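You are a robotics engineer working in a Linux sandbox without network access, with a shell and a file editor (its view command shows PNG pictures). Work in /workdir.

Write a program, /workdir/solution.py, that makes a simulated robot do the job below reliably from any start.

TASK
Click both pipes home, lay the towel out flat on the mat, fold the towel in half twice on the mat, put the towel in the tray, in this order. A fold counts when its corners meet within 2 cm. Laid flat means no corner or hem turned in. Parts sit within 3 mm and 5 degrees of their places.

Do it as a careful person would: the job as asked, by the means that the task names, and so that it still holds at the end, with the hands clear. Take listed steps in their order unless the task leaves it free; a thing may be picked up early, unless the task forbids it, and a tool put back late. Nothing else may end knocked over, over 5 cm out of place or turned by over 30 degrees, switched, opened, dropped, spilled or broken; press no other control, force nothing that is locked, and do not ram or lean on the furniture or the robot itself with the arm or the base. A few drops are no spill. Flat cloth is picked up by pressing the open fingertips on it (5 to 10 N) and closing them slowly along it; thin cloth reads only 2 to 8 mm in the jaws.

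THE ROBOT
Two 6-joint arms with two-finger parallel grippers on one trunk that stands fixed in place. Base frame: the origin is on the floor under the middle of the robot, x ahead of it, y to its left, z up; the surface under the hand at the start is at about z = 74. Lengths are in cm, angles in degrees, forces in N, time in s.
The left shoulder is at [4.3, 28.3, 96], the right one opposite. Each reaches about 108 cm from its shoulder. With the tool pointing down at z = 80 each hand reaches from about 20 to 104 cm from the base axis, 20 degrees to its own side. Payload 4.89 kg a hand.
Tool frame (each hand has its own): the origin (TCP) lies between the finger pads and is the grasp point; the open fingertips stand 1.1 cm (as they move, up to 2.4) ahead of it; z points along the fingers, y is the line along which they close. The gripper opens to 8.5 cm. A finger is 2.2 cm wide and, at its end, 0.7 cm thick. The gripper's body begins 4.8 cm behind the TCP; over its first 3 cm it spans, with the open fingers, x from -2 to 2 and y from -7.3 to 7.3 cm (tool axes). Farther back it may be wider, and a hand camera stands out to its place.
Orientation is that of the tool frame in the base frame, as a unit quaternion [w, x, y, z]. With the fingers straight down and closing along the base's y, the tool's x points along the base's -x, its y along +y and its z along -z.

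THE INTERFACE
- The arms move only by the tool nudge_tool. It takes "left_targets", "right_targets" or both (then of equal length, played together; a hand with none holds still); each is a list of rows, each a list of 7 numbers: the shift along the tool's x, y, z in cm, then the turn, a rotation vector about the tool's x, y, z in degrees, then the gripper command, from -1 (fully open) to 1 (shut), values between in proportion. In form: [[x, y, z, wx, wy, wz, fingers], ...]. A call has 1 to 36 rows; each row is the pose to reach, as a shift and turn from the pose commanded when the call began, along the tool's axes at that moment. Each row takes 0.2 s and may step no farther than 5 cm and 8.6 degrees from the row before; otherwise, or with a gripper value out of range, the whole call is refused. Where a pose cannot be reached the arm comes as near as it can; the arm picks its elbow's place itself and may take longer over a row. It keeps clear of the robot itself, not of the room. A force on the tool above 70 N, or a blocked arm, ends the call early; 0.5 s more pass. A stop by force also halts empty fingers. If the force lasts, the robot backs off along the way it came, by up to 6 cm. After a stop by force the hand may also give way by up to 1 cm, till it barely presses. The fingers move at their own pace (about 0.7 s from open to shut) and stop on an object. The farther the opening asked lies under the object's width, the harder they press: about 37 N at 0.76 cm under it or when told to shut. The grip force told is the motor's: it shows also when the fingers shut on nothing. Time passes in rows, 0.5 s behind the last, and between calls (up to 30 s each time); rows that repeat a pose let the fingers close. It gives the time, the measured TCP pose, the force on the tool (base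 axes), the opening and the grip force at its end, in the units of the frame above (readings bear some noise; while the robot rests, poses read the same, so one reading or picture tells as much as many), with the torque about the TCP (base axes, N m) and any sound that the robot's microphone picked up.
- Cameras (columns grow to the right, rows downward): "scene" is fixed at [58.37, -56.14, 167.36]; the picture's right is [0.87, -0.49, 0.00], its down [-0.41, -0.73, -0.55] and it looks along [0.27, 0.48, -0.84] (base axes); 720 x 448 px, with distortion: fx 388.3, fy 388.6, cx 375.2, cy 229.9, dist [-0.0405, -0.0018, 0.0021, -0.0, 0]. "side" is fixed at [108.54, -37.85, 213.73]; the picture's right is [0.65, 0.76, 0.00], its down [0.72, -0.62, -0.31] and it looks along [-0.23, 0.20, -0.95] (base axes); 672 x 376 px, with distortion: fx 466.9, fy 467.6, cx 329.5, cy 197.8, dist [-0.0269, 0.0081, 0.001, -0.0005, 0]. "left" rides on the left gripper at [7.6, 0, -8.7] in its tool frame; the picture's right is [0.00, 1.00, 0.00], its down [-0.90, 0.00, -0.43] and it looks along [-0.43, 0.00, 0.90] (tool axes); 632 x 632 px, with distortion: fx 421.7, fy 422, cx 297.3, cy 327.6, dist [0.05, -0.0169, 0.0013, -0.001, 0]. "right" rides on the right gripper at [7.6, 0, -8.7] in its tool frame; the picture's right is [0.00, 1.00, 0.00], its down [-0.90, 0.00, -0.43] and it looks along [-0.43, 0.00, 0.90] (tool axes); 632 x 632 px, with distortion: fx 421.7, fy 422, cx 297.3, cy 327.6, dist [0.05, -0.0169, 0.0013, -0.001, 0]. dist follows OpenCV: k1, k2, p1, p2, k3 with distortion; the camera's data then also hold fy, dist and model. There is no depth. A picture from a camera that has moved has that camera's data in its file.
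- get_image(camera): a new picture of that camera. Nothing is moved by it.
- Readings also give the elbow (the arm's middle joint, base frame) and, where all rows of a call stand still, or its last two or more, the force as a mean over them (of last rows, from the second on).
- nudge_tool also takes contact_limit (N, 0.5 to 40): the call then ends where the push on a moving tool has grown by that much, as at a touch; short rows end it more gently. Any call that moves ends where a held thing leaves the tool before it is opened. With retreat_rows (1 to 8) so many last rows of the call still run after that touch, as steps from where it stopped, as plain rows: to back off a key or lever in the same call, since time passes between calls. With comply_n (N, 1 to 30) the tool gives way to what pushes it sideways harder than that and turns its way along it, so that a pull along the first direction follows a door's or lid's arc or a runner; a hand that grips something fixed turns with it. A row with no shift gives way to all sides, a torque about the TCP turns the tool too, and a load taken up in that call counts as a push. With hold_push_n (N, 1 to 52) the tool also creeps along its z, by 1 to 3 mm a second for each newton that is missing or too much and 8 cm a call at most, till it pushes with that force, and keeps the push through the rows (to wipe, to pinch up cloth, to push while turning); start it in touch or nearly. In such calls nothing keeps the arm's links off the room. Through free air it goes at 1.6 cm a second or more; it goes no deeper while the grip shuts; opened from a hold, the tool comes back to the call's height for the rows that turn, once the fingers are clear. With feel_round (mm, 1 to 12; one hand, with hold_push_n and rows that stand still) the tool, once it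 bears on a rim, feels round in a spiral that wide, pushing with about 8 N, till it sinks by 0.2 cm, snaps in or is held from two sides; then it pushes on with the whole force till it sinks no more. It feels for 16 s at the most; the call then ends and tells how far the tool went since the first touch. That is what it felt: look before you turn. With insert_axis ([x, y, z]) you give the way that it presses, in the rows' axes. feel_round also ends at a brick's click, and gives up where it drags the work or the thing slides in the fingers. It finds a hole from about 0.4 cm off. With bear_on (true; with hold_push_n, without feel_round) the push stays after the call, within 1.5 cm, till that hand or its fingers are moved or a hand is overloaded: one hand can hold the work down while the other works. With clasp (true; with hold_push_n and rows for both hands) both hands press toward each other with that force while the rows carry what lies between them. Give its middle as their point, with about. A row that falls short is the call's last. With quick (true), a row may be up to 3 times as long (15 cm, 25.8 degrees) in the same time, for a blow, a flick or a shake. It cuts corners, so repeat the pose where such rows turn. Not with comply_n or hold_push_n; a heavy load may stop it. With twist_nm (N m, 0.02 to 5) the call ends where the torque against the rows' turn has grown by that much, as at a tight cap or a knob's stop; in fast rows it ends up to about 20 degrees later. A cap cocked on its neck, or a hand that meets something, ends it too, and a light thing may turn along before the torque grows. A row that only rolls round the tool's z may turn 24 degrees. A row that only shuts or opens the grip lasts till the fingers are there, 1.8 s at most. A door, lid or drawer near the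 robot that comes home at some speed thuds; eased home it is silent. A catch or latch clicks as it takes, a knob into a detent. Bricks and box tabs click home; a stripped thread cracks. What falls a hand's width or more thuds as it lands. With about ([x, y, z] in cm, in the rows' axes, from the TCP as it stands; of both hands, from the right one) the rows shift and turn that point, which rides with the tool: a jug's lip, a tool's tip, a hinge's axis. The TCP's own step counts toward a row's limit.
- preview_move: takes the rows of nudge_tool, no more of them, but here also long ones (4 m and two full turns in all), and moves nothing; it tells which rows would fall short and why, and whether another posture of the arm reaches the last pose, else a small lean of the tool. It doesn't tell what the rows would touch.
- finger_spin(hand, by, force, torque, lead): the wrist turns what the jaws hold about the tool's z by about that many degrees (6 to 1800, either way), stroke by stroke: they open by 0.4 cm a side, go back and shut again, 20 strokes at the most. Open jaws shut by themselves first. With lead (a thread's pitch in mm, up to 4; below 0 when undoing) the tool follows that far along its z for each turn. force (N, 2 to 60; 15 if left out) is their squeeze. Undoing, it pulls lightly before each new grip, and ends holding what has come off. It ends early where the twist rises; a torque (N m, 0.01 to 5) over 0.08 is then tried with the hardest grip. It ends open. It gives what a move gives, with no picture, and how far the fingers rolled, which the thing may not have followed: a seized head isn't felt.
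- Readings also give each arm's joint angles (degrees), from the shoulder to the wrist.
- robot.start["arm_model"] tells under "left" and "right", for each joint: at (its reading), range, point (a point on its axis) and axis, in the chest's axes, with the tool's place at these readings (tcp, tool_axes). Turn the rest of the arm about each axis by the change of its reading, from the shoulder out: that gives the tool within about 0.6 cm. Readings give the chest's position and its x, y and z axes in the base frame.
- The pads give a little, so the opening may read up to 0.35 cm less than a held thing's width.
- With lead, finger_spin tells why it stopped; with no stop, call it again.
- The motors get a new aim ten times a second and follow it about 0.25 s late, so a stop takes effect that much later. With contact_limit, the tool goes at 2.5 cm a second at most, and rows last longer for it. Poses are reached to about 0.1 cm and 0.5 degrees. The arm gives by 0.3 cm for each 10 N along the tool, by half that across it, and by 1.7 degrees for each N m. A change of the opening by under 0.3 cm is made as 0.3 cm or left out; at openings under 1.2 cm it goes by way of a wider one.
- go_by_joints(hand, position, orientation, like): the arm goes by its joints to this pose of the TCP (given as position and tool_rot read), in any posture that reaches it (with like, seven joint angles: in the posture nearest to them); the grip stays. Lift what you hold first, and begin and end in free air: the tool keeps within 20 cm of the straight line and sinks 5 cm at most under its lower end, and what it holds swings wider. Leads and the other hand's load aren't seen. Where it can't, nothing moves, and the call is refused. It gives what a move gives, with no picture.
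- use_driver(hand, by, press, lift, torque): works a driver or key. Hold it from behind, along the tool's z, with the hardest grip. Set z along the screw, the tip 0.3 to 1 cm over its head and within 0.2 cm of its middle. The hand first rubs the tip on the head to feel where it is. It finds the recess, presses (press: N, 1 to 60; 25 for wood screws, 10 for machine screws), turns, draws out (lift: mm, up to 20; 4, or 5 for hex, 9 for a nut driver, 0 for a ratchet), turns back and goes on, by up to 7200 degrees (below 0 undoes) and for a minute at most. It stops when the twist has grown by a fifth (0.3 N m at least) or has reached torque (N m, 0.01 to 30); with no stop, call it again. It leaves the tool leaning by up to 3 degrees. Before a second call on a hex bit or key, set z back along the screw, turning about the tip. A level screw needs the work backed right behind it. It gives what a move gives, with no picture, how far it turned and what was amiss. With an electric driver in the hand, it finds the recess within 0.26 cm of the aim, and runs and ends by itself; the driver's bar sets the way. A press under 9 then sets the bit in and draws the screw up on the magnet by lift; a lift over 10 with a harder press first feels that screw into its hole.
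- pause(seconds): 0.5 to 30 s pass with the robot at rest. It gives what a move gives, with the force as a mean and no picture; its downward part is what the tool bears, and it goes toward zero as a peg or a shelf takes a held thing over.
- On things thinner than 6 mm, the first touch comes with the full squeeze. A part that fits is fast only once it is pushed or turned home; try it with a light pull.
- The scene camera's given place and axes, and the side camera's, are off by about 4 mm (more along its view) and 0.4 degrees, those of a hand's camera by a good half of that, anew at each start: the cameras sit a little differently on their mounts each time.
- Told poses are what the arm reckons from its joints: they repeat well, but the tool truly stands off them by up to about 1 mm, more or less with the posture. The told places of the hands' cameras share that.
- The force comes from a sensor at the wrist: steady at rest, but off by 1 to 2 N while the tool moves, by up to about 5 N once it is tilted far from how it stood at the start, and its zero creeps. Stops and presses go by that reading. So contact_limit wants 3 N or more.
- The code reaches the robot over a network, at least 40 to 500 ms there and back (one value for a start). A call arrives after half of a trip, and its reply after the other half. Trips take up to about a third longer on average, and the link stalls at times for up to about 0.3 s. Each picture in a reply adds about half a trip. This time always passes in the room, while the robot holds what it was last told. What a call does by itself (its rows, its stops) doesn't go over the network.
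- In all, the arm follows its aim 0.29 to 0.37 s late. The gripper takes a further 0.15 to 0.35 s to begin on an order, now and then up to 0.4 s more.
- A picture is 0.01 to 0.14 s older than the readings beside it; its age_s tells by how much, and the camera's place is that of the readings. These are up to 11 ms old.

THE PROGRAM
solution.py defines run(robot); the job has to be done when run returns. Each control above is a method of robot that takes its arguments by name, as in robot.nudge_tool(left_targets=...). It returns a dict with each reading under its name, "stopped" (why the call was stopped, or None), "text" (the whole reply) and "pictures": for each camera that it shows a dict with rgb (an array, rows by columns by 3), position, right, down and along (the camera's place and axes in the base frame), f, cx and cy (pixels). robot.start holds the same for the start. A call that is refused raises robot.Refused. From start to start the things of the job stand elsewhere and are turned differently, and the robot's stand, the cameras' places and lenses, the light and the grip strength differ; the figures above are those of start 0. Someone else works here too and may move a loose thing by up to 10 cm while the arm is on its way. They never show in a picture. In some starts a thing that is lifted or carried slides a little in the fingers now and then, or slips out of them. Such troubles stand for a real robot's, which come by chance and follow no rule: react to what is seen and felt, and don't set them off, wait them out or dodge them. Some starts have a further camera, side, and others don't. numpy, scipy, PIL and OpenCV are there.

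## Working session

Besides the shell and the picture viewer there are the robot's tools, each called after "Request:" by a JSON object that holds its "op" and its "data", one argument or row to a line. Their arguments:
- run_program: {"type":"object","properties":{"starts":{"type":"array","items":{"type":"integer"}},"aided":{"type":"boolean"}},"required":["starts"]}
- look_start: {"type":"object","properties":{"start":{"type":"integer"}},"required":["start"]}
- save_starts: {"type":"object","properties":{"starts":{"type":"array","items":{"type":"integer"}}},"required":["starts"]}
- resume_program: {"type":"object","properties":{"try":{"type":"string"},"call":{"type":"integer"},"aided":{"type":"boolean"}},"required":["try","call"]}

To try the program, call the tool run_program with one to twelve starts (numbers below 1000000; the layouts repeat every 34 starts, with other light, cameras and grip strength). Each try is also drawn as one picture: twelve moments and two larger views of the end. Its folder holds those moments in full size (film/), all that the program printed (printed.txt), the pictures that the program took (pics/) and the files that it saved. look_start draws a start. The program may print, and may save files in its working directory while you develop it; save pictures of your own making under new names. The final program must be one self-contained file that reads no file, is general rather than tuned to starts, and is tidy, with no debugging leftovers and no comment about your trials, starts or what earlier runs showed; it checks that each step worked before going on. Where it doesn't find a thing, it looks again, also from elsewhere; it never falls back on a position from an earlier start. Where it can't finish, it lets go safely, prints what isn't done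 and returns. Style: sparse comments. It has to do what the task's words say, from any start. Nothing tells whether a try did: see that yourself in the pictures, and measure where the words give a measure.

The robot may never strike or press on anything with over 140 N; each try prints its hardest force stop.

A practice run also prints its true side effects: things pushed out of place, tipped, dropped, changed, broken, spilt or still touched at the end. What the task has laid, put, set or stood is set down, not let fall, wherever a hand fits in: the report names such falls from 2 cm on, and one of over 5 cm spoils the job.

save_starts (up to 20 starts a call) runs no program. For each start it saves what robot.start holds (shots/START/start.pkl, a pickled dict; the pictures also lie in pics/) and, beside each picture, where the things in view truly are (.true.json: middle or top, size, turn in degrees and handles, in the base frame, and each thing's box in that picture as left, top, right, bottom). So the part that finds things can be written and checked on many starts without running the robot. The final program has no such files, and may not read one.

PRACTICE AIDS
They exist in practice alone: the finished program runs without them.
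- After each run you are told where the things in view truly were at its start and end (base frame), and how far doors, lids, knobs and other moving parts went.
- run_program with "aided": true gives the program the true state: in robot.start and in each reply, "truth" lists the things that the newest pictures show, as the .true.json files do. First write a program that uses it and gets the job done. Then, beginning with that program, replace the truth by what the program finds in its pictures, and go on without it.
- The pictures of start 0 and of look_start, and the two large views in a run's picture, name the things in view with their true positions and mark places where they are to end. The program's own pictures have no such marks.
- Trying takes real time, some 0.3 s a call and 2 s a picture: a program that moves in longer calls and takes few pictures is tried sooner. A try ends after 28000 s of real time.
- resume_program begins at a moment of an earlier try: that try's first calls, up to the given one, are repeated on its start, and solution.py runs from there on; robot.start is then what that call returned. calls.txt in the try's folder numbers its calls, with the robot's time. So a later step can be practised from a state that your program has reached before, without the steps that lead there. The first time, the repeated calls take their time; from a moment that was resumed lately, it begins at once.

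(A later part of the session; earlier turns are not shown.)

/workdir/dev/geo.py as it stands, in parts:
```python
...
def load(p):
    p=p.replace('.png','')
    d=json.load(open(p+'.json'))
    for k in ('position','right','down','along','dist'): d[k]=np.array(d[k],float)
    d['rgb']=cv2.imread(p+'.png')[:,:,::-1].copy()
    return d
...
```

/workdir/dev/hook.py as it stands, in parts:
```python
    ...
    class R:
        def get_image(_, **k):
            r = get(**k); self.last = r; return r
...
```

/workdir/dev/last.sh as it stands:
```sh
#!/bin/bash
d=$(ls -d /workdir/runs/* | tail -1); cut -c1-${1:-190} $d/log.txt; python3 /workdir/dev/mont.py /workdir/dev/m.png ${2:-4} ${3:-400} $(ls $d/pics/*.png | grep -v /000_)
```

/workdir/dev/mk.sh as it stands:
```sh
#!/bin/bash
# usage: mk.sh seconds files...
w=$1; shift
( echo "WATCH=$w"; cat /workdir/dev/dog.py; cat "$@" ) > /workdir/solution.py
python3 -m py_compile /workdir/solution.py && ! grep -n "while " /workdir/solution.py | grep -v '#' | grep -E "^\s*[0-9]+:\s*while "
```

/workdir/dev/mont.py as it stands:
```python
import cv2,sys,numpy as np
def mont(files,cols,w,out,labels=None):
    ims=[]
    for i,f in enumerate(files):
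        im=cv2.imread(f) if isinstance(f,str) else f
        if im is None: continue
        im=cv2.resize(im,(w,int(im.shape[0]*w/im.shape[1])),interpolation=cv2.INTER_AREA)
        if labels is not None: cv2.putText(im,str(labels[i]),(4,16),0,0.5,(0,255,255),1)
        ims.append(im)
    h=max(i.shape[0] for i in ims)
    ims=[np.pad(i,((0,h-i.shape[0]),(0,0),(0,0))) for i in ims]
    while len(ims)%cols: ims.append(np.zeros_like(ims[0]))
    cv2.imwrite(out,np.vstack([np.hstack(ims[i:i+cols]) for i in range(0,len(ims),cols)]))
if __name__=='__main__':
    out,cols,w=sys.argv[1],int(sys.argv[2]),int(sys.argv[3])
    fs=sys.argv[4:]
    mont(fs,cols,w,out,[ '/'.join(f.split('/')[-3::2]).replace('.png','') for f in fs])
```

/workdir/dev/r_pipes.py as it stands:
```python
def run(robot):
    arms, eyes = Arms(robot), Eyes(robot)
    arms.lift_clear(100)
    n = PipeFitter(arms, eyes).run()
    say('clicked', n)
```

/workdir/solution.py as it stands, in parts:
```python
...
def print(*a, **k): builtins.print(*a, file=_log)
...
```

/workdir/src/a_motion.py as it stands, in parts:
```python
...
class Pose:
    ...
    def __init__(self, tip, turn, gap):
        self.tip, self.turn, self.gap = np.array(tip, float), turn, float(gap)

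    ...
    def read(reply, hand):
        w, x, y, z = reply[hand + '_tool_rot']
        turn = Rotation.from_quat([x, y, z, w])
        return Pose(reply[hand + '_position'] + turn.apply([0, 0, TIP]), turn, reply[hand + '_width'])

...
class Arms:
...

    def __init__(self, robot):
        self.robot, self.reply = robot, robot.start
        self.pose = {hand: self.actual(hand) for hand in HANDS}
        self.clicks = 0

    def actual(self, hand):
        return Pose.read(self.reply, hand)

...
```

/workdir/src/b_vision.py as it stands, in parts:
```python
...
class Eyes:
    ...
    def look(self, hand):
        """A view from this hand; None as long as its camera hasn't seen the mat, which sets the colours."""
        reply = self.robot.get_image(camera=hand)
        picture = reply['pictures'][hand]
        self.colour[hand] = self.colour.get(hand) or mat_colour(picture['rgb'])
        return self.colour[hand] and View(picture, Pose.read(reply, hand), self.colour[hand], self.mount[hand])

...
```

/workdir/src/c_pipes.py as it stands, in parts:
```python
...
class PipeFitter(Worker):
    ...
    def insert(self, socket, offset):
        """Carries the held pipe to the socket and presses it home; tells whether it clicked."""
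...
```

Request:
{"op": "run_program", "data": {
  "starts": [1,2,3,4,5,6,7,8,9,10,11,15],
  "aided": true
}}

```text
start 1: the program crashed; ended at 4 s after 3 calls; force stops 0; side effects: none; picture: runs/026_start1/film.png
truly, at the start (base frame, cm): overflow pipe middle [95.8, -28.2, 76.6], turned 179.0 degrees; overflow pipe middle [95.7, -35.2, 76.6], turned 179.0 degrees; towel middle [77.6, 34.7, 75.7], its own corners [[74.4, 43.0, 74.1], [81.9, 38.4, 74.1], [79.9, 20.9, 74.5], [66.4, 36.3, 74.2]], 32% lying open; mat top [79.0, 1.7, 74.3], turned -90.0 degrees; wet tray top [73.1, -32.8, 74.4], turned -90.0 degrees; tray middle [76.0, -32.8, 75.4], turned -90.0 degrees
truly, at the end (base frame, cm): overflow pipe middle [95.8, -28.2, 76.6], turned 179.0 degrees; overflow pipe middle [95.7, -35.2, 76.6], turned 179.0 degrees; towel middle [77.6, 34.7, 75.7], its own corners [[74.4, 43.0, 74.1], [81.9, 38.4, 74.1], [79.9, 20.9, 74.5], [66.4, 36.3, 74.2]], 32% lying open; mat top [79.0, 1.7, 74.3], turned -90.0 degrees; wet tray top [73.1, -32.8, 74.4], turned -90.0 degrees; tray middle [76.0, -32.8, 75.4], turned -90.0 degrees; pipe holder middle [95.8, -31.7, 74.8], turned -91.0 degrees
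Traceback (most recent call last):
  File "solution.py", line 585, in run
    n = PipeFitter(arms, eyes).run()
  File "solution.py", line 536, in run
    sockets, loose, placed = self.survey()
                             ~~~~~~~~~~~^^
  File "solution.py", line 455, in survey
    view = self.view_from(self.HAND, Pose.down(place))
  File "solution.py", line 437, in view_from
    return self.eyes.look(hand)
           ~~~~~~~~~~~~~~^^^^^^
  File "solution.py", line 561, in _spy
    try: v = _look(self, hand)
             ~~~~~^^^^^^^^^^^^
  File "solution.py", line 403, in look
    return self.colour[hand] and View(picture, Pose.read(reply, hand), self.colour[hand], self.mount[hand])
                                               ~~~~~~~~~^^^^^^^^^^^^^
  File "solution.py", line 78, in read
    w, x, y, z = reply[hand + '_tool_rot']
                 ~~~~~^^^^^^^^^^^^^^^^^^^^
KeyError: 'right_tool_rot'

start 2: the program crashed; ended at 5 s after 3 calls; force stops 0; side effects: none; picture: runs/026_start2/film.png
truly, at the start (base frame, cm): overflow pipe middle [96.7, -25.8, 76.6], turned 174.0 degrees; overflow pipe middle [96.0, -32.8, 76.6], turned 174.0 degrees; towel middle [77.6, 34.7, 75.7], its own corners [[74.4, 43.0, 74.1], [81.9, 38.4, 74.1], [79.9, 20.9, 74.5], [66.4, 36.3, 74.2]], 32% lying open; mat top [79.0, 1.7, 74.3], turned -90.0 degrees; wet tray top [73.1, -32.8, 74.4], turned -90.0 degrees
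truly, at the end (base frame, cm): overflow pipe middle [96.7, -25.8, 76.6], turned 174.0 degrees; overflow pipe middle [96.0, -32.8, 76.6], turned 174.0 degrees; towel middle [77.6, 34.7, 75.7], its own corners [[74.4, 43.0, 74.1], [81.9, 38.4, 74.1], [79.9, 20.9, 74.5], [66.4, 36.3, 74.2]], 32% lying open; mat top [79.0, 1.7, 74.3], turned -90.0 degrees; wet tray top [73.1, -32.8, 74.4], turned -90.0 degrees; tray middle [76.0, -32.8, 75.4], turned -90.0 degrees; pipe holder middle [96.3, -29.3, 74.8], turned -96.0 degrees
Traceback (most recent call last):
  File "solution.py", line 585, in run
    n = PipeFitter(arms, eyes).run()
  File "solution.py", line 536, in run
    sockets, loose, placed = self.survey()
                             ~~~~~~~~~~~^^
  File "solution.py", line 455, in survey
    view = self.view_from(self.HAND, Pose.down(place))
  File "solution.py", line 437, in view_from
    return self.eyes.look(hand)
           ~~~~~~~~~~~~~~^^^^^^
  File "solution.py", line 561, in _spy
    try: v = _look(self, hand)
             ~~~~~^^^^^^^^^^^^
  File "solution.py", line 403, in look
    return self.colour[hand] and View(picture, Pose.read(reply, hand), self.colour[hand], self.mount[hand])
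                                               ~~~~~~~~~^^^^^^^^^^^^^
  File "solution.py", line 78, in read
    w, x, y, z = reply[hand + '_tool_rot']
                 ~~~~~^^^^^^^^^^^^^^^^^^^^
KeyError: 'right_tool_rot'

start 3: the program crashed; ended at 4 s after 3 calls; force stops 0; side effects: none; picture: runs/026_start3/film.png
truly, at the start (base frame, cm): overflow pipe middle [97.4, -27.1, 76.6], turned 170.0 degrees; overflow pipe middle [96.3, -34.0, 76.6], turned 170.0 degrees; towel middle [77.6, 34.7, 75.7], its own corners [[74.4, 43.0, 74.1], [81.9, 38.4, 74.1], [79.9, 20.9, 74.5], [66.4, 36.4, 74.2]], 32% lying open; mat top [79.0, 1.7, 74.3], turned -90.0 degrees; wet tray top [73.2, -32.8, 74.4], turned -90.0 degrees; tray middle [76.0, -32.8, 75.4], turned -90.0 degrees
truly, at the end (base frame, cm): overflow pipe middle [97.4, -27.1, 76.6], turned 170.0 degrees; overflow pipe middle [96.3, -34.0, 76.6], turned 170.0 degrees; towel middle [77.6, 34.7, 75.7], its own corners [[74.4, 43.0, 74.1], [81.9, 38.4, 74.1], [79.9, 20.9, 74.5], [66.4, 36.4, 74.2]], 32% lying open; mat top [79.0, 1.7, 74.3], turned -90.0 degrees; wet tray top [73.2, -32.8, 74.4], turned -90.0 degrees; tray middle [76.0, -32.8, 75.4], turned -90.0 degrees; pipe holder middle [96.8, -30.6, 74.8], turned -100.0 degrees
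Traceback (most recent call last):
  File "solution.py", line 585, in run
    n = PipeFitter(arms, eyes).run()
  File "solution.py", line 536, in run
    sockets, loose, placed = self.survey()
                             ~~~~~~~~~~~^^
  File "solution.py", line 455, in survey
    view = self.view_from(self.HAND, Pose.down(place))
  File "solution.py", line 437, in view_from
    return self.eyes.look(hand)
           ~~~~~~~~~~~~~~^^^^^^
  File "solution.py", line 561, in _spy
    try: v = _look(self, hand)
             ~~~~~^^^^^^^^^^^^
  File "solution.py", line 403, in look
    return self.colour[hand] and View(picture, Pose.read(reply, hand), self.colour[hand], self.mount[hand])
                                               ~~~~~~~~~^^^^^^^^^^^^^
  File "solution.py", line 78, in read
    w, x, y, z = reply[hand + '_tool_rot']
                 ~~~~~^^^^^^^^^^^^^^^^^^^^
KeyError: 'right_tool_rot'

start 4: the program crashed; ended at 3 s after 2 calls; force stops 0; side effects: none; picture: runs/026_start4/film.png
truly, at the start (base frame, cm): overflow pipe middle [94.6, -25.7, 76.6], turned 178.0 degrees; overflow pipe middle [94.4, -32.7, 76.6], turned 178.0 degrees; towel middle [77.6, 34.7, 75.7], its own corners [[74.4, 43.0, 74.1], [81.9, 38.4, 74.1], [79.9, 20.9, 74.5], [66.4, 36.3, 74.2]], 32% lying open; mat top [79.0, 1.7, 74.3], turned -90.0 degrees; wet tray top [73.1, -32.8, 74.4], turned -90.0 degrees; tray middle [76.0, -32.8, 75.4], turned -90.0 degrees
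truly, at the end (base frame, cm): overflow pipe middle [94.6, -25.7, 76.6], turned 178.0 degrees; overflow pipe middle [94.4, -32.7, 76.6], turned 178.0 degrees; towel middle [77.6, 34.7, 75.7], its own corners [[74.4, 43.0, 74.1], [81.9, 38.4, 74.1], [79.9, 20.9, 74.5], [66.4, 36.3, 74.2]], 32% lying open; mat top [79.0, 1.7, 74.3], turned -90.0 degrees; wet tray top [73.1, -32.8, 74.4], turned -90.0 degrees; tray middle [76.0, -32.8, 75.4], turned -90.0 degrees; pipe holder middle [94.5, -29.2, 74.8], turned -92.0 degrees
Traceback (most recent call last):
  File "solution.py", line 585, in run
    n = PipeFitter(arms, eyes).run()
  File "solution.py", line 536, in run
    sockets, loose, placed = self.survey()
                             ~~~~~~~~~~~^^
  File "solution.py", line 455, in survey
    view = self.view_from(self.HAND, Pose.down(place))
  File "solution.py", line 437, in view_from
    return self.eyes.look(hand)
           ~~~~~~~~~~~~~~^^^^^^
  File "solution.py", line 561, in _spy
    try: v = _look(self, hand)
             ~~~~~^^^^^^^^^^^^
  File "solution.py", line 403, in look
    return self.colour[hand] and View(picture, Pose.read(reply, hand), self.colour[hand], self.mount[hand])
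                                               ~~~~~~~~~^^^^^^^^^^^^^
  File "solution.py", line 78, in read
    w, x, y, z = reply[hand + '_tool_rot']
                 ~~~~~^^^^^^^^^^^^^^^^^^^^
KeyError: 'right_tool_rot'

start 5: the program crashed; ended at 4 s after 3 calls; force stops 0; side effects: none; picture: runs/026_start5/film.png
truly, at the start (base frame, cm): overflow pipe middle [94.8, -26.8, 76.6], turned 176.0 degrees; overflow pipe middle [94.4, -33.8, 76.6], turned 176.0 degrees; towel middle [77.6, 34.7, 75.7], its own corners [[74.4, 43.0, 74.1], [81.9, 38.4, 74.1], [79.9, 20.9, 74.5], [66.4, 36.4, 74.2]], 32% lying open; mat top [79.0, 1.7, 74.3], turned -90.0 degrees; wet tray top [73.2, -32.8, 74.4], turned -90.0 degrees; tray middle [76.0, -32.8, 75.4], turned -90.0 degrees
truly, at the end (base frame, cm): overflow pipe middle [94.8, -26.8, 76.6], turned 176.0 degrees; overflow pipe middle [94.4, -33.8, 76.6], turned 176.0 degrees; towel middle [77.6, 34.7, 75.7], its own corners [[74.4, 43.0, 74.1], [81.9, 38.4, 74.1], [79.9, 20.9, 74.5], [66.4, 36.4, 74.2]], 32% lying open; mat top [79.0, 1.7, 74.3], turned -90.0 degrees; wet tray top [73.2, -32.8, 74.4], turned -90.0 degrees; tray middle [76.0, -32.8, 75.4], turned -90.0 degrees; pipe holder middle [94.6, -30.3, 74.8], turned -94.0 degrees
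Traceback (most recent call last):
  File "solution.py", line 585, in run
    n = PipeFitter(arms, eyes).run()
  File "solution.py", line 536, in run
    sockets, loose, placed = self.survey()
                             ~~~~~~~~~~~^^
  File "solution.py", line 455, in survey
    view = self.view_from(self.HAND, Pose.down(place))
  File "solution.py", line 437, in view_from
    return self.eyes.look(hand)
           ~~~~~~~~~~~~~~^^^^^^
  File "solution.py", line 561, in _spy
    try: v = _look(self, hand)
             ~~~~~^^^^^^^^^^^^
  File "solution.py", line 403, in look
    return self.colour[hand] and View(picture, Pose.read(reply, hand), self.colour[hand], self.mount[hand])
                                               ~~~~~~~~~^^^^^^^^^^^^^
  File "solution.py", line 78, in read
    w, x, y, z = reply[hand + '_tool_rot']
                 ~~~~~^^^^^^^^^^^^^^^^^^^^
KeyError: 'right_tool_rot'

start 6: the program crashed; ended at 6 s after 3 calls; force stops 0; side effects: none; picture: runs/026_start6/film.png
truly, at the start (base frame, cm): overflow pipe middle [95.6, -23.8, 76.6], turned 175.0 degrees; overflow pipe middle [95.0, -30.8, 76.6], turned 175.0 degrees; towel middle [77.6, 34.7, 75.7], its own corners [[74.4, 43.0, 74.1], [81.9, 38.4, 74.1], [79.9, 20.9, 74.5], [66.4, 36.3, 74.2]], 32% lying open; mat top [79.0, 1.7, 74.3], turned -90.0 degrees; wet tray top [73.1, -32.8, 74.4], turned -90.0 degrees
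truly, at the end (base frame, cm): overflow pipe middle [95.6, -23.8, 76.6], turned 175.0 degrees; overflow pipe middle [95.0, -30.8, 76.6], turned 175.0 degrees; towel middle [77.6, 34.7, 75.7], its own corners [[74.4, 43.0, 74.1], [81.9, 38.4, 74.1], [79.9, 20.9, 74.5], [66.4, 36.3, 74.2]], 32% lying open; mat top [79.0, 1.7, 74.3], turned -90.0 degrees; wet tray top [73.1, -32.8, 74.4], turned -90.0 degrees; tray middle [76.0, -32.8, 75.4], turned -90.0 degrees; pipe holder middle [95.3, -27.3, 74.8], turned -95.0 degrees; leaflet middle [112.0, -27.6, 87.3], turned -97.0 degrees
Traceback (most recent call last):
  File "solution.py", line 585, in run
    n = PipeFitter(arms, eyes).run()
  File "solution.py", line 536, in run
    sockets, loose, placed = self.survey()
                             ~~~~~~~~~~~^^
  File "solution.py", line 455, in survey
    view = self.view_from(self.HAND, Pose.down(place))
  File "solution.py", line 437, in view_from
    return self.eyes.look(hand)
           ~~~~~~~~~~~~~~^^^^^^
  File "solution.py", line 561, in _spy
    try: v = _look(self, hand)
             ~~~~~^^^^^^^^^^^^
  File "solution.py", line 403, in look
    return self.colour[hand] and View(picture, Pose.read(reply, hand), self.colour[hand], self.mount[hand])
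                                               ~~~~~~~~~^^^^^^^^^^^^^
  File "solution.py", line 78, in read
    w, x, y, z = reply[hand + '_tool_rot']
                 ~~~~~^^^^^^^^^^^^^^^^^^^^
KeyError: 'right_tool_rot'

start 7: the program crashed; ended at 6 s after 3 calls; force stops 0; side effects: none; picture: runs/026_start7/film.png
truly, at the start (base frame, cm): overflow pipe middle [95.0, -28.1, 76.6], turned 178.0 degrees; overflow pipe middle [94.8, -35.1, 76.6], turned 178.0 degrees; towel middle [77.6, 34.7, 75.7], its own corners [[74.4, 43.0, 74.1], [81.9, 38.4, 74.1], [79.9, 20.9, 74.5], [66.4, 36.3, 74.2]], 32% lying open; mat top [79.0, 1.7, 74.3], turned -90.0 degrees; wet tray top [73.1, -32.8, 74.4], turned -90.0 degrees
truly, at the end (base frame, cm): overflow pipe middle [95.0, -28.1, 76.6], turned 178.0 degrees; overflow pipe middle [94.8, -35.1, 76.6], turned 178.0 degrees; towel middle [77.6, 34.7, 75.7], its own corners [[74.4, 43.0, 74.1], [81.9, 38.4, 74.1], [79.9, 20.9, 74.5], [66.4, 36.3, 74.2]], 32% lying open; mat top [79.0, 1.7, 74.3], turned -90.0 degrees; wet tray top [73.1, -32.8, 74.4], turned -90.0 degrees; tray middle [76.0, -32.8, 75.4], turned -90.0 degrees; pipe holder middle [94.9, -31.6, 74.8], turned -92.0 degrees; leaflet middle [112.1, -18.8, 87.3], turned -86.0 degrees
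Traceback (most recent call last):
  File "solution.py", line 585, in run
    n = PipeFitter(arms, eyes).run()
  File "solution.py", line 536, in run
    sockets, loose, placed = self.survey()
                             ~~~~~~~~~~~^^
  File "solution.py", line 455, in survey
    view = self.view_from(self.HAND, Pose.down(place))
  File "solution.py", line 437, in view_from
    return self.eyes.look(hand)
           ~~~~~~~~~~~~~~^^^^^^
  File "solution.py", line 561, in _spy
    try: v = _look(self, hand)
             ~~~~~^^^^^^^^^^^^
  File "solution.py", line 403, in look
    return self.colour[hand] and View(picture, Pose.read(reply, hand), self.colour[hand], self.mount[hand])
                                               ~~~~~~~~~^^^^^^^^^^^^^
  File "solution.py", line 78, in read
    w, x, y, z = reply[hand + '_tool_rot']
                 ~~~~~^^^^^^^^^^^^^^^^^^^^
KeyError: 'right_tool_rot'

start 8: the program crashed; ended at 5 s after 3 calls; force stops 0; side effects: none; picture: runs/026_start8/film.png
truly, at the start (base frame, cm): overflow pipe middle [95.0, -24.4, 76.6], turned 175.0 degrees; overflow pipe middle [94.4, -31.3, 76.6], turned 175.0 degrees; towel middle [77.6, 34.7, 75.7], its own corners [[74.4, 43.0, 74.1], [81.9, 38.4, 74.1], [79.9, 20.9, 74.5], [66.4, 36.3, 74.2]], 32% lying open; mat top [79.0, 1.7, 74.3], turned -90.0 degrees; wet tray top [73.1, -32.8, 74.4], turned -90.0 degrees
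truly, at the end (base frame, cm): overflow pipe middle [95.0, -24.4, 76.6], turned 175.0 degrees; overflow pipe middle [94.4, -31.3, 76.6], turned 175.0 degrees; towel middle [77.6, 34.7, 75.7], its own corners [[74.4, 43.0, 74.1], [81.9, 38.4, 74.1], [79.9, 20.9, 74.5], [66.4, 36.3, 74.2]], 32% lying open; mat top [79.0, 1.7, 74.3], turned -90.0 degrees; wet tray top [73.1, -32.8, 74.4], turned -90.0 degrees; tray middle [76.0, -32.8, 75.4], turned -90.0 degrees; pipe holder middle [94.7, -27.9, 74.8], turned -95.0 degrees; leaflet middle [110.2, -32.2, 87.3], turned -92.0 degrees
Traceback (most recent call last):
  File "solution.py", line 585, in run
    n = PipeFitter(arms, eyes).run()
  File "solution.py", line 536, in run
    sockets, loose, placed = self.survey()
                             ~~~~~~~~~~~^^
  File "solution.py", line 455, in survey
    view = self.view_from(self.HAND, Pose.down(place))
  File "solution.py", line 437, in view_from
    return self.eyes.look(hand)
           ~~~~~~~~~~~~~~^^^^^^
  File "solution.py", line 561, in _spy
    try: v = _look(self, hand)
             ~~~~~^^^^^^^^^^^^
  File "solution.py", line 403, in look
    return self.colour[hand] and View(picture, Pose.read(reply, hand), self.colour[hand], self.mount[hand])
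                                               ~~~~~~~~~^^^^^^^^^^^^^
  File "solution.py", line 78, in read
    w, x, y, z = reply[hand + '_tool_rot']
                 ~~~~~^^^^^^^^^^^^^^^^^^^^
KeyError: 'right_tool_rot'

start 9: the program crashed; ended at 4 s after 3 calls; force stops 0; side effects: none; picture: runs/026_start9/film.png
truly, at the start (base frame, cm): overflow pipe middle [95.0, -27.8, 76.6], turned -165.0 degrees; overflow pipe middle [96.7, -34.6, 76.6], turned -165.0 degrees; towel middle [77.6, 34.7, 75.7], its own corners [[74.4, 43.0, 74.1], [81.9, 38.4, 74.1], [79.9, 20.9, 74.5], [66.4, 36.3, 74.2]], 32% lying open; mat top [79.0, 1.7, 74.3], turned -90.0 degrees; wet tray top [73.1, -32.8, 74.4], turned -90.0 degrees; tray middle [76.0, -32.8, 75.4], turned -90.0 degrees; pipe holder middle [95.8, -31.2, 74.8], turned -75.0 degrees
truly, at the end (base frame, cm): overflow pipe middle [95.0, -27.8, 76.6], turned -165.0 degrees; overflow pipe middle [96.7, -34.6, 76.6], turned -165.0 degrees; towel middle [77.6, 34.7, 75.7], its own corners [[74.4, 43.0, 74.1], [81.9, 38.4, 74.1], [79.9, 20.9, 74.5], [66.4, 36.3, 74.2]], 32% lying open; mat top [79.0, 1.7, 74.3], turned -90.0 degrees; wet tray top [73.1, -32.8, 74.4], turned -90.0 degrees; tray middle [76.0, -32.8, 75.4], turned -90.0 degrees; pipe holder middle [95.8, -31.2, 74.8], turned -75.0 degrees
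Traceback (most recent call last):
  File "solution.py", line 585, in run
    n = PipeFitter(arms, eyes).run()
  File "solution.py", line 536, in run
    sockets, loose, placed = self.survey()
                             ~~~~~~~~~~~^^
  File "solution.py", line 455, in survey
    view = self.view_from(self.HAND, Pose.down(place))
  File "solution.py", line 437, in view_from
    return self.eyes.look(hand)
           ~~~~~~~~~~~~~~^^^^^^
  File "solution.py", line 561, in _spy
    try: v = _look(self, hand)
             ~~~~~^^^^^^^^^^^^
  File "solution.py", line 403, in look
    return self.colour[hand] and View(picture, Pose.read(reply, hand), self.colour[hand], self.mount[hand])
                                               ~~~~~~~~~^^^^^^^^^^^^^
  File "solution.py", line 78, in read
    w, x, y, z = reply[hand + '_tool_rot']
                 ~~~~~^^^^^^^^^^^^^^^^^^^^
KeyError: 'right_tool_rot'

start 10: the program crashed; ended at 4 s after 2 calls; force stops 0; side effects: none; picture: runs/026_start10/film.png
truly, at the start (base frame, cm): overflow pipe middle [95.1, -25.3, 76.6], turned -178.0 degrees; overflow pipe middle [95.3, -32.3, 76.6], turned -178.0 degrees; towel middle [77.6, 34.7, 75.7], its own corners [[74.4, 43.0, 74.1], [81.9, 38.4, 74.1], [79.9, 20.9, 74.5], [66.4, 36.3, 74.2]], 32% lying open; mat top [79.0, 1.7, 74.3], turned -90.0 degrees; wet tray top [73.1, -32.8, 74.4], turned -90.0 degrees; tray middle [76.0, -32.8, 75.4], turned -90.0 degrees; pipe holder middle [95.2, -28.8, 74.8], turned -88.0 degrees; leaflet middle [109.9, -33.5, 87.3], turned -92.0 degrees
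truly, at the end (base frame, cm): overflow pipe middle [95.1, -25.3, 76.6], turned -178.0 degrees; overflow pipe middle [95.3, -32.3, 76.6], turned -178.0 degrees; towel middle [77.6, 34.7, 75.7], its own corners [[74.4, 43.0, 74.1], [81.9, 38.4, 74.1], [79.9, 20.9, 74.5], [66.4, 36.3, 74.2]], 32% lying open; mat top [79.0, 1.7, 74.3], turned -90.0 degrees; wet tray top [73.1, -32.8, 74.4], turned -90.0 degrees; tray middle [76.0, -32.8, 75.4], turned -90.0 degrees; pipe holder middle [95.2, -28.8, 74.8], turned -88.0 degrees; leaflet middle [109.9, -33.5, 87.3], turned -92.0 degrees
Traceback (most recent call last):
  File "solution.py", line 585, in run
    n = PipeFitter(arms, eyes).run()
  File "solution.py", line 536, in run
    sockets, loose, placed = self.survey()
                             ~~~~~~~~~~~^^
  File "solution.py", line 455, in survey
    view = self.view_from(self.HAND, Pose.down(place))
  File "solution.py", line 437, in view_from
    return self.eyes.look(hand)
           ~~~~~~~~~~~~~~^^^^^^
  File "solution.py", line 561, in _spy
    try: v = _look(self, hand)
             ~~~~~^^^^^^^^^^^^
  File "solution.py", line 403, in look
    return self.colour[hand] and View(picture, Pose.read(reply, hand), self.colour[hand], self.mount[hand])
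                                               ~~~~~~~~~^^^^^^^^^^^^^
  File "solution.py", line 78, in read
    w, x, y, z = reply[hand + '_tool_rot']
                 ~~~~~^^^^^^^^^^^^^^^^^^^^
KeyError: 'right_tool_rot'

start 11: the program crashed; ended at 3 s after 3 calls; force stops 0; side effects: none; picture: runs/026_start11/film.png
truly, at the start (base frame, cm): overflow pipe middle [95.5, -29.3, 76.6], turned -178.0 degrees; overflow pipe middle [95.7, -36.3, 76.6], turned -178.0 degrees; towel middle [77.6, 34.7, 75.7], its own corners [[74.4, 43.0, 74.1], [81.9, 38.4, 74.1], [79.9, 20.9, 74.5], [66.4, 36.3, 74.2]], 32% lying open; mat top [79.0, 1.7, 74.3], turned -90.0 degrees; wet tray top [73.1, -32.8, 74.4], turned -90.0 degrees; tray middle [76.0, -32.8, 75.4], turned -90.0 degrees
truly, at the end (base frame, cm): overflow pipe middle [95.5, -29.3, 76.6], turned -178.0 degrees; overflow pipe middle [95.7, -36.3, 76.6], turned -178.0 degrees; towel middle [77.6, 34.7, 75.7], its own corners [[74.4, 43.0, 74.1], [81.9, 38.4, 74.1], [79.9, 20.9, 74.5], [66.4, 36.3, 74.2]], 32% lying open; mat top [79.0, 1.7, 74.3], turned -90.0 degrees; wet tray top [73.1, -32.8, 74.4], turned -90.0 degrees; tray middle [76.0, -32.8, 75.4], turned -90.0 degrees; pipe holder middle [95.6, -32.8, 74.8], turned -88.0 degrees
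Traceback (most recent call last):
  File "solution.py", line 585, in run
    n = PipeFitter(arms, eyes).run()
  File "solution.py", line 536, in run
    sockets, loose, placed = self.survey()
                             ~~~~~~~~~~~^^
  File "solution.py", line 455, in survey
    view = self.view_from(self.HAND, Pose.down(place))
  File "solution.py", line 437, in view_from
    return self.eyes.look(hand)
           ~~~~~~~~~~~~~~^^^^^^
  File "solution.py", line 561, in _spy
    try: v = _look(self, hand)
             ~~~~~^^^^^^^^^^^^
  File "solution.py", line 403, in look
    return self.colour[hand] and View(picture, Pose.read(reply, hand), self.colour[hand], self.mount[hand])
                                               ~~~~~~~~~^^^^^^^^^^^^^
  File "solution.py", line 78, in read
    w, x, y, z = reply[hand + '_tool_rot']
                 ~~~~~^^^^^^^^^^^^^^^^^^^^
KeyError: 'right_tool_rot'

start 15: the program crashed; ended at 5 s after 3 calls; force stops 0; side effects: none; picture: runs/026_start15/film.png
truly, at the start (base frame, cm): overflow pipe middle [97.0, -29.1, 76.6], turned 174.0 degrees; overflow pipe middle [96.2, -36.0, 76.6], turned 174.0 degrees; towel middle [77.6, 34.7, 75.7], its own corners [[74.4, 43.0, 74.1], [81.9, 38.4, 74.1], [79.9, 20.9, 74.5], [66.4, 36.3, 74.2]], 32% lying open; mat top [79.0, 1.7, 74.3], turned -90.0 degrees; wet tray top [73.1, -32.8, 74.4], turned -90.0 degrees
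truly, at the end (base frame, cm): overflow pipe middle [97.0, -29.1, 76.6], turned 174.0 degrees; overflow pipe middle [96.2, -36.0, 76.6], turned 174.0 degrees; towel middle [77.6, 34.7, 75.7], its own corners [[74.4, 43.0, 74.1], [81.9, 38.4, 74.1], [79.9, 20.9, 74.5], [66.4, 36.3, 74.2]], 32% lying open; mat top [79.0, 1.7, 74.3], turned -90.0 degrees; wet tray top [73.1, -32.8, 74.4], turned -90.0 degrees; tray middle [76.0, -32.8, 75.4], turned -90.0 degrees; pipe holder middle [96.6, -32.6, 74.8], turned -96.0 degrees; leaflet middle [110.8, -22.9, 87.3], turned -90.0 degrees
Traceback (most recent call last):
  File "solution.py", line 585, in run
    n = PipeFitter(arms, eyes).run()
  File "solution.py", line 536, in run
    sockets, loose, placed = self.survey()
                             ~~~~~~~~~~~^^
  File "solution.py", line 455, in survey
    view = self.view_from(self.HAND, Pose.down(place))
  File "solution.py", line 437, in view_from
    return self.eyes.look(hand)
           ~~~~~~~~~~~~~~^^^^^^
  File "solution.py", line 561, in _spy
    try: v = _look(self, hand)
             ~~~~~^^^^^^^^^^^^
  File "solution.py", line 403, in look
    return self.colour[hand] and View(picture, Pose.read(reply, hand), self.colour[hand], self.mount[hand])
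                                               ~~~~~~~~~^^^^^^^^^^^^^
  File "solution.py", line 78, in read
    w, x, y, z = reply[hand + '_tool_rot']
                 ~~~~~^^^^^^^^^^^^^^^^^^^^
KeyError: 'right_tool_rot'
```

```bash
cd /workdir && python3 - <<'EOF'
s=open('src/b_vision.py').read()
s=s.replace('''    def __init__(self, robot):
        self.robot = robot
''','''    def __init__(self, robot, arms):
        self.robot, self.arms = robot, arms
''').replace('''        reply = self.robot.get_image(camera=hand)
        picture = reply['pictures'][hand]
''','''        picture = self.robot.get_image(camera=hand)['pictures'][hand]
''').replace("Pose.read(reply, hand), self.colour","self.arms.actual(hand), self.colour")
open('src/b_vision.py','w').write(s)
EOF
sed -i 's/arms, eyes = Arms(robot), Eyes(robot)/arms = Arms(robot); eyes = Eyes(robot, arms)/' dev/r_pipes.py
dev/mk.sh 1200 src/a_motion.py src/b_vision.py src/c_pipes.py dev/hook.py dev/r_pipes.py
```

```text
(no output)
```

Request:
{"op": "run_program", "data": {
  "starts": [3],
  "aided": true
}}

```text
start 3: the program crashed; ended at 4 s after 3 calls; force stops 0; side effects: none; picture: runs/027_start3/film.png
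truly, at the start (base frame, cm): overflow pipe middle [97.4, -27.1, 76.6], turned 170.0 degrees; overflow pipe middle [96.3, -34.0, 76.6], turned 170.0 degrees; towel middle [77.6, 34.7, 75.7], its own corners [[74.4, 43.0, 74.1], [81.9, 38.4, 74.1], [79.9, 20.9, 74.5], [66.4, 36.4, 74.2]], 32% lying open; mat top [79.0, 1.7, 74.3], turned -90.0 degrees; wet tray top [73.2, -32.8, 74.4], turned -90.0 degrees; tray middle [76.0, -32.8, 75.4], turned -90.0 degrees
truly, at the end (base frame, cm): overflow pipe middle [97.4, -27.1, 76.6], turned 170.0 degrees; overflow pipe middle [96.3, -34.0, 76.6], turned 170.0 degrees; towel middle [77.6, 34.7, 75.7], its own corners [[74.4, 43.0, 74.1], [81.9, 38.4, 74.1], [79.9, 20.9, 74.5], [66.4, 36.4, 74.2]], 32% lying open; mat top [79.0, 1.7, 74.3], turned -90.0 degrees; wet tray top [73.2, -32.8, 74.4], turned -90.0 degrees; tray middle [76.0, -32.8, 75.4], turned -90.0 degrees; pipe holder middle [96.8, -30.6, 74.8], turned -100.0 degrees
Traceback (most recent call last):
  File "solution.py", line 584, in run
    n = PipeFitter(arms, eyes).run()
  File "solution.py", line 535, in run
    sockets, loose, placed = self.survey()
                             ~~~~~~~~~~~^^
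  File "solution.py", line 454, in survey
    view = self.view_from(self.HAND, Pose.down(place))
  File "solution.py", line 436, in view_from
    return self.eyes.look(hand)
           ~~~~~~~~~~~~~~^^^^^^
  File "solution.py", line 571, in _spy
    if out: print('      TRUTH', self.last['clock'], *out, sep=' ; ')
                                 ~~~~~~~~~^^^^^^^^^
KeyError: 'clock'
```

```bash
cd /workdir; dev/last.sh 200 6 310
```

```text
(no output)
```

```bash
cd /workdir && sed -i "s/self.last\['clock'\], \*out, sep=' ; ')/self.arms.reply['clock'], ' ; '.join(out))/" dev/hook.py && cat > dev/mock.py <<'EOF'
"""Kinematic stand-in for the robot: catches crashes before a real try."""
import pickle, numpy as np, sys, runpy, os
from scipy.spatial.transform import Rotation
sys.path.insert(0,'/workdir/dev'); import geo
class Mock:
    class Refused(Exception): pass
    def __init__(s, pics):
        s.start=pickle.load(open('/workdir/shots/0/start.pkl','rb')); s.r={k:v for k,v in s.start.items() if k!='pictures'}; s.pics=pics; s.n=0
    def nudge_tool(s, **k):
        r=dict(s.r); r['stopped']=None; r['heard']='snap' if k.get('hold_push_n',0)>12 else None
        for h in ('left','right'):
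            T=k.get(h+'_targets')
            if not T: continue
            assert 1<=len(T)<=36
            A=np.array([[0]*7]+T,float)
            assert np.linalg.norm(np.diff(A[:,:3],axis=0),axis=1).max()<=5, 'step'
            R_=Rotation.from_rotvec(A[:,3:6],degrees=True); assert np.degrees((R_[1:]*R_[:-1].inv()).magnitude()).max()<=8.6,'turn'
            w,x,y,z=r[h+'_tool_rot']; R=Rotation.from_quat([x,y,z,w])
            r[h+'_position']=(r[h+'_position']+R.apply(T[-1][:3])).tolist()
            x,y,z,w=(R*R_[-1]).as_quat(); r[h+'_tool_rot']=[w,x,y,z]
            r[h+'_width']=max((1-T[-1][6])*4.25,s.thick); r['clock']=round(s.r['clock']+.2*len(T)+.7,1)
        s.r=r; return r
    thick=2.2
    def pause(s,seconds): return s.r
    def get_image(s,camera):
        s.n+=1; return {'pictures':{camera:geo.load(s.pics(s,camera))}}
if __name__=='__main__':
    os.chdir('/tmp'); g=runpy.run_path('/workdir/solution.py')
    m=Mock(lambda s,c:'/workdir/runs/003_start0/pics/005_right.png'); g['run'](m); print(m.r['clock'],m.n)
EOF
dev/mk.sh 1200 src/a_motion.py src/b_vision.py src/c_pipes.py dev/hook.py dev/r_pipes.py; timeout 300 python3 dev/mock.py; head -20 /tmp/log.txt
```

```text
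clicked 4
100.8 25
survey [[87.03, -28.03], [87.0, -38.07]] [[94.37, -23.16], [93.97, -30.26]] []
mount [0. 0. 0. 0. 0. 0.]
 pipe [ 94.37 -23.16] [ 94.37 -23.16]
gripped t 16.5 | r [94.42, -23.16, 76.76] F[0.0, 0.0, 0.0] w2.2  
lifted t 18.4 | r [94.42, -23.16, 82.26] F[0.0, 0.0, 0.0] w2.2  
 socket [ 87.03 -28.03] [ 87.03 -28.03]
over t 21.6 | r [87.08, -28.03, 78.86] F[0.0, 0.0, 0.0] w2.2  
touch t 23.7 | r [87.08, -28.03, 76.16] F[0.0, 0.0, 0.0] w2.2  
   HEARD 25.4 snap
pushed t 25.4 | r [87.08, -28.03, 76.16] F[0.0, 0.0, 0.0] w2.2 snap 
survey [[87.03, -28.03], [87.0, -38.07]] [[94.37, -23.16], [93.97, -30.26]] []
 pipe [ 94.37 -23.16] [ 94.37 -23.16]
gripped t 39.0 | r [94.42, -23.16, 76.76] F[0.0, 0.0, 0.0] w2.2  
lifted t 40.9 | r [94.42, -23.16, 82.26] F[0.0, 0.0, 0.0] w2.2  
 socket [ 87.03 -28.03] [ 87.03 -28.03]
over t 44.1 | r [87.08, -28.03, 78.86] F[0.0, 0.0, 0.0] w2.2  
touch t 46.2 | r [87.08, -28.03, 76.16] F[0.0, 0.0, 0.0] w2.2  
   HEARD 47.9 snap
pushed t 47.9 | r [87.08, -28.03, 76.16] F[0.0, 0.0, 0.0] w2.2 snap 
survey [[87.03, -28.03], [87.0, -38.07]] [[94.37, -23.16], [93.97, -30.26]] []
```

Request:
{"op": "run_program", "data": {
  "starts": [3,4,5,6],
  "aided": true
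}}

```text
start 3: the program ran to its end; ended at 78 s after 42 calls; force stops 0; side effects: none; picture: runs/028_start3/film.png
truly, at the start (base frame, cm): overflow pipe middle [97.4, -27.1, 76.6], turned 170.0 degrees; overflow pipe middle [96.3, -34.0, 76.6], turned 170.0 degrees; towel middle [77.6, 34.7, 75.7], its own corners [[74.4, 43.0, 74.1], [81.9, 38.4, 74.1], [79.9, 20.9, 74.5], [66.4, 36.4, 74.2]], 32% lying open; mat top [79.0, 1.7, 74.3], turned -90.0 degrees; wet tray top [73.2, -32.8, 74.4], turned -90.0 degrees; tray middle [76.0, -32.8, 75.4], turned -90.0 degrees
truly, at the end (base frame, cm): overflow pipe middle [87.2, -28.0, 76.4], turned 170.0 degrees; overflow pipe middle [87.1, -38.0, 76.4], turned 170.0 degrees; towel middle [77.6, 34.7, 75.7], its own corners [[74.4, 43.0, 74.1], [81.9, 38.4, 74.1], [79.9, 20.9, 74.5], [66.4, 36.4, 74.2]], 32% lying open; mat top [79.0, 1.7, 74.3], turned -90.0 degrees; wet tray top [73.3, -32.9, 74.4], turned -90.0 degrees; tray middle [76.2, -32.9, 75.4], turned -90.0 degrees; pipe holder middle [96.8, -30.6, 74.8], turned -100.0 degrees
clicked 2

start 4: the program ran to its end; ended at 76 s after 41 calls; force stops 0; side effects: none; picture: runs/028_start4/film.png
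truly, at the start (base frame, cm): overflow pipe middle [94.6, -25.7, 76.6], turned 178.0 degrees; overflow pipe middle [94.4, -32.7, 76.6], turned 178.0 degrees; towel middle [77.6, 34.7, 75.7], its own corners [[74.4, 43.0, 74.1], [81.9, 38.4, 74.1], [79.9, 20.9, 74.5], [66.4, 36.3, 74.2]], 32% lying open; mat top [79.0, 1.7, 74.3], turned -90.0 degrees; wet tray top [73.1, -32.8, 74.4], turned -90.0 degrees; tray middle [76.0, -32.8, 75.4], turned -90.0 degrees
truly, at the end (base frame, cm): overflow pipe middle [87.0, -27.6, 76.4], turned 178.0 degrees; overflow pipe middle [87.1, -37.6, 76.4], turned 179.0 degrees; towel middle [77.6, 34.7, 75.7], its own corners [[74.4, 43.0, 74.1], [81.9, 38.4, 74.1], [79.9, 20.9, 74.5], [66.4, 36.3, 74.2]], 32% lying open; mat top [79.0, 1.7, 74.3], turned -90.0 degrees; wet tray top [73.2, -32.7, 74.4], turned -90.0 degrees; tray middle [76.0, -32.6, 75.4], turned -90.0 degrees; pipe holder middle [94.5, -29.1, 74.8], turned -92.0 degrees
clicked 2

start 5: the program ran to its end; ended at 73 s after 42 calls; force stops 0; side effects: none; picture: runs/028_start5/film.png
truly, at the start (base frame, cm): overflow pipe middle [94.8, -26.8, 76.6], turned 176.0 degrees; overflow pipe middle [94.4, -33.8, 76.6], turned 176.0 degrees; towel middle [77.6, 34.7, 75.7], its own corners [[74.4, 43.0, 74.1], [81.9, 38.4, 74.1], [79.9, 20.9, 74.5], [66.4, 36.4, 74.2]], 32% lying open; mat top [79.0, 1.7, 74.3], turned -90.0 degrees; wet tray top [73.2, -32.8, 74.4], turned -90.0 degrees; tray middle [76.0, -32.8, 75.4], turned -90.0 degrees
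truly, at the end (base frame, cm): overflow pipe middle [87.0, -27.8, 76.4], turned 176.0 degrees; overflow pipe middle [87.1, -37.8, 76.4], turned 172.0 degrees; towel middle [77.6, 34.7, 75.7], its own corners [[74.4, 43.0, 74.1], [81.9, 38.4, 74.1], [79.9, 20.9, 74.5], [66.4, 36.4, 74.2]], 32% lying open; mat top [79.0, 1.7, 74.3], turned -90.0 degrees; wet tray top [73.2, -32.8, 74.4], turned -90.0 degrees; tray middle [76.0, -32.8, 75.4], turned -90.0 degrees; pipe holder middle [94.6, -30.3, 74.8], turned -94.0 degrees
clicked 2

start 6: the program ran to its end; ended at 69 s after 44 calls; force stops 0; side effects: none; picture: runs/028_start6/film.png
truly, at the start (base frame, cm): overflow pipe middle [95.6, -23.8, 76.6], turned 175.0 degrees; overflow pipe middle [95.0, -30.8, 76.6], turned 175.0 degrees; towel middle [77.6, 34.7, 75.7], its own corners [[74.4, 43.0, 74.1], [81.9, 38.4, 74.1], [79.9, 20.9, 74.5], [66.4, 36.3, 74.2]], 32% lying open; mat top [79.0, 1.7, 74.3], turned -90.0 degrees; wet tray top [73.1, -32.8, 74.4], turned -90.0 degrees
truly, at the end (base frame, cm): overflow pipe middle [87.0, -27.8, 76.4], turned 171.0 degrees; overflow pipe middle [87.0, -37.8, 76.4], turned 174.0 degrees; towel middle [77.6, 34.7, 75.7], its own corners [[74.4, 43.0, 74.1], [81.9, 38.4, 74.1], [79.9, 20.9, 74.5], [66.4, 36.3, 74.2]], 32% lying open; mat top [79.0, 1.7, 74.3], turned -90.0 degrees; wet tray top [73.2, -32.8, 74.4], turned -90.0 degrees; tray middle [76.0, -32.8, 75.4], turned -90.0 degrees; pipe holder middle [95.3, -27.3, 74.8], turned -95.0 degrees; leaflet middle [112.0, -27.6, 87.3], turned -97.0 degrees
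clicked 2
```

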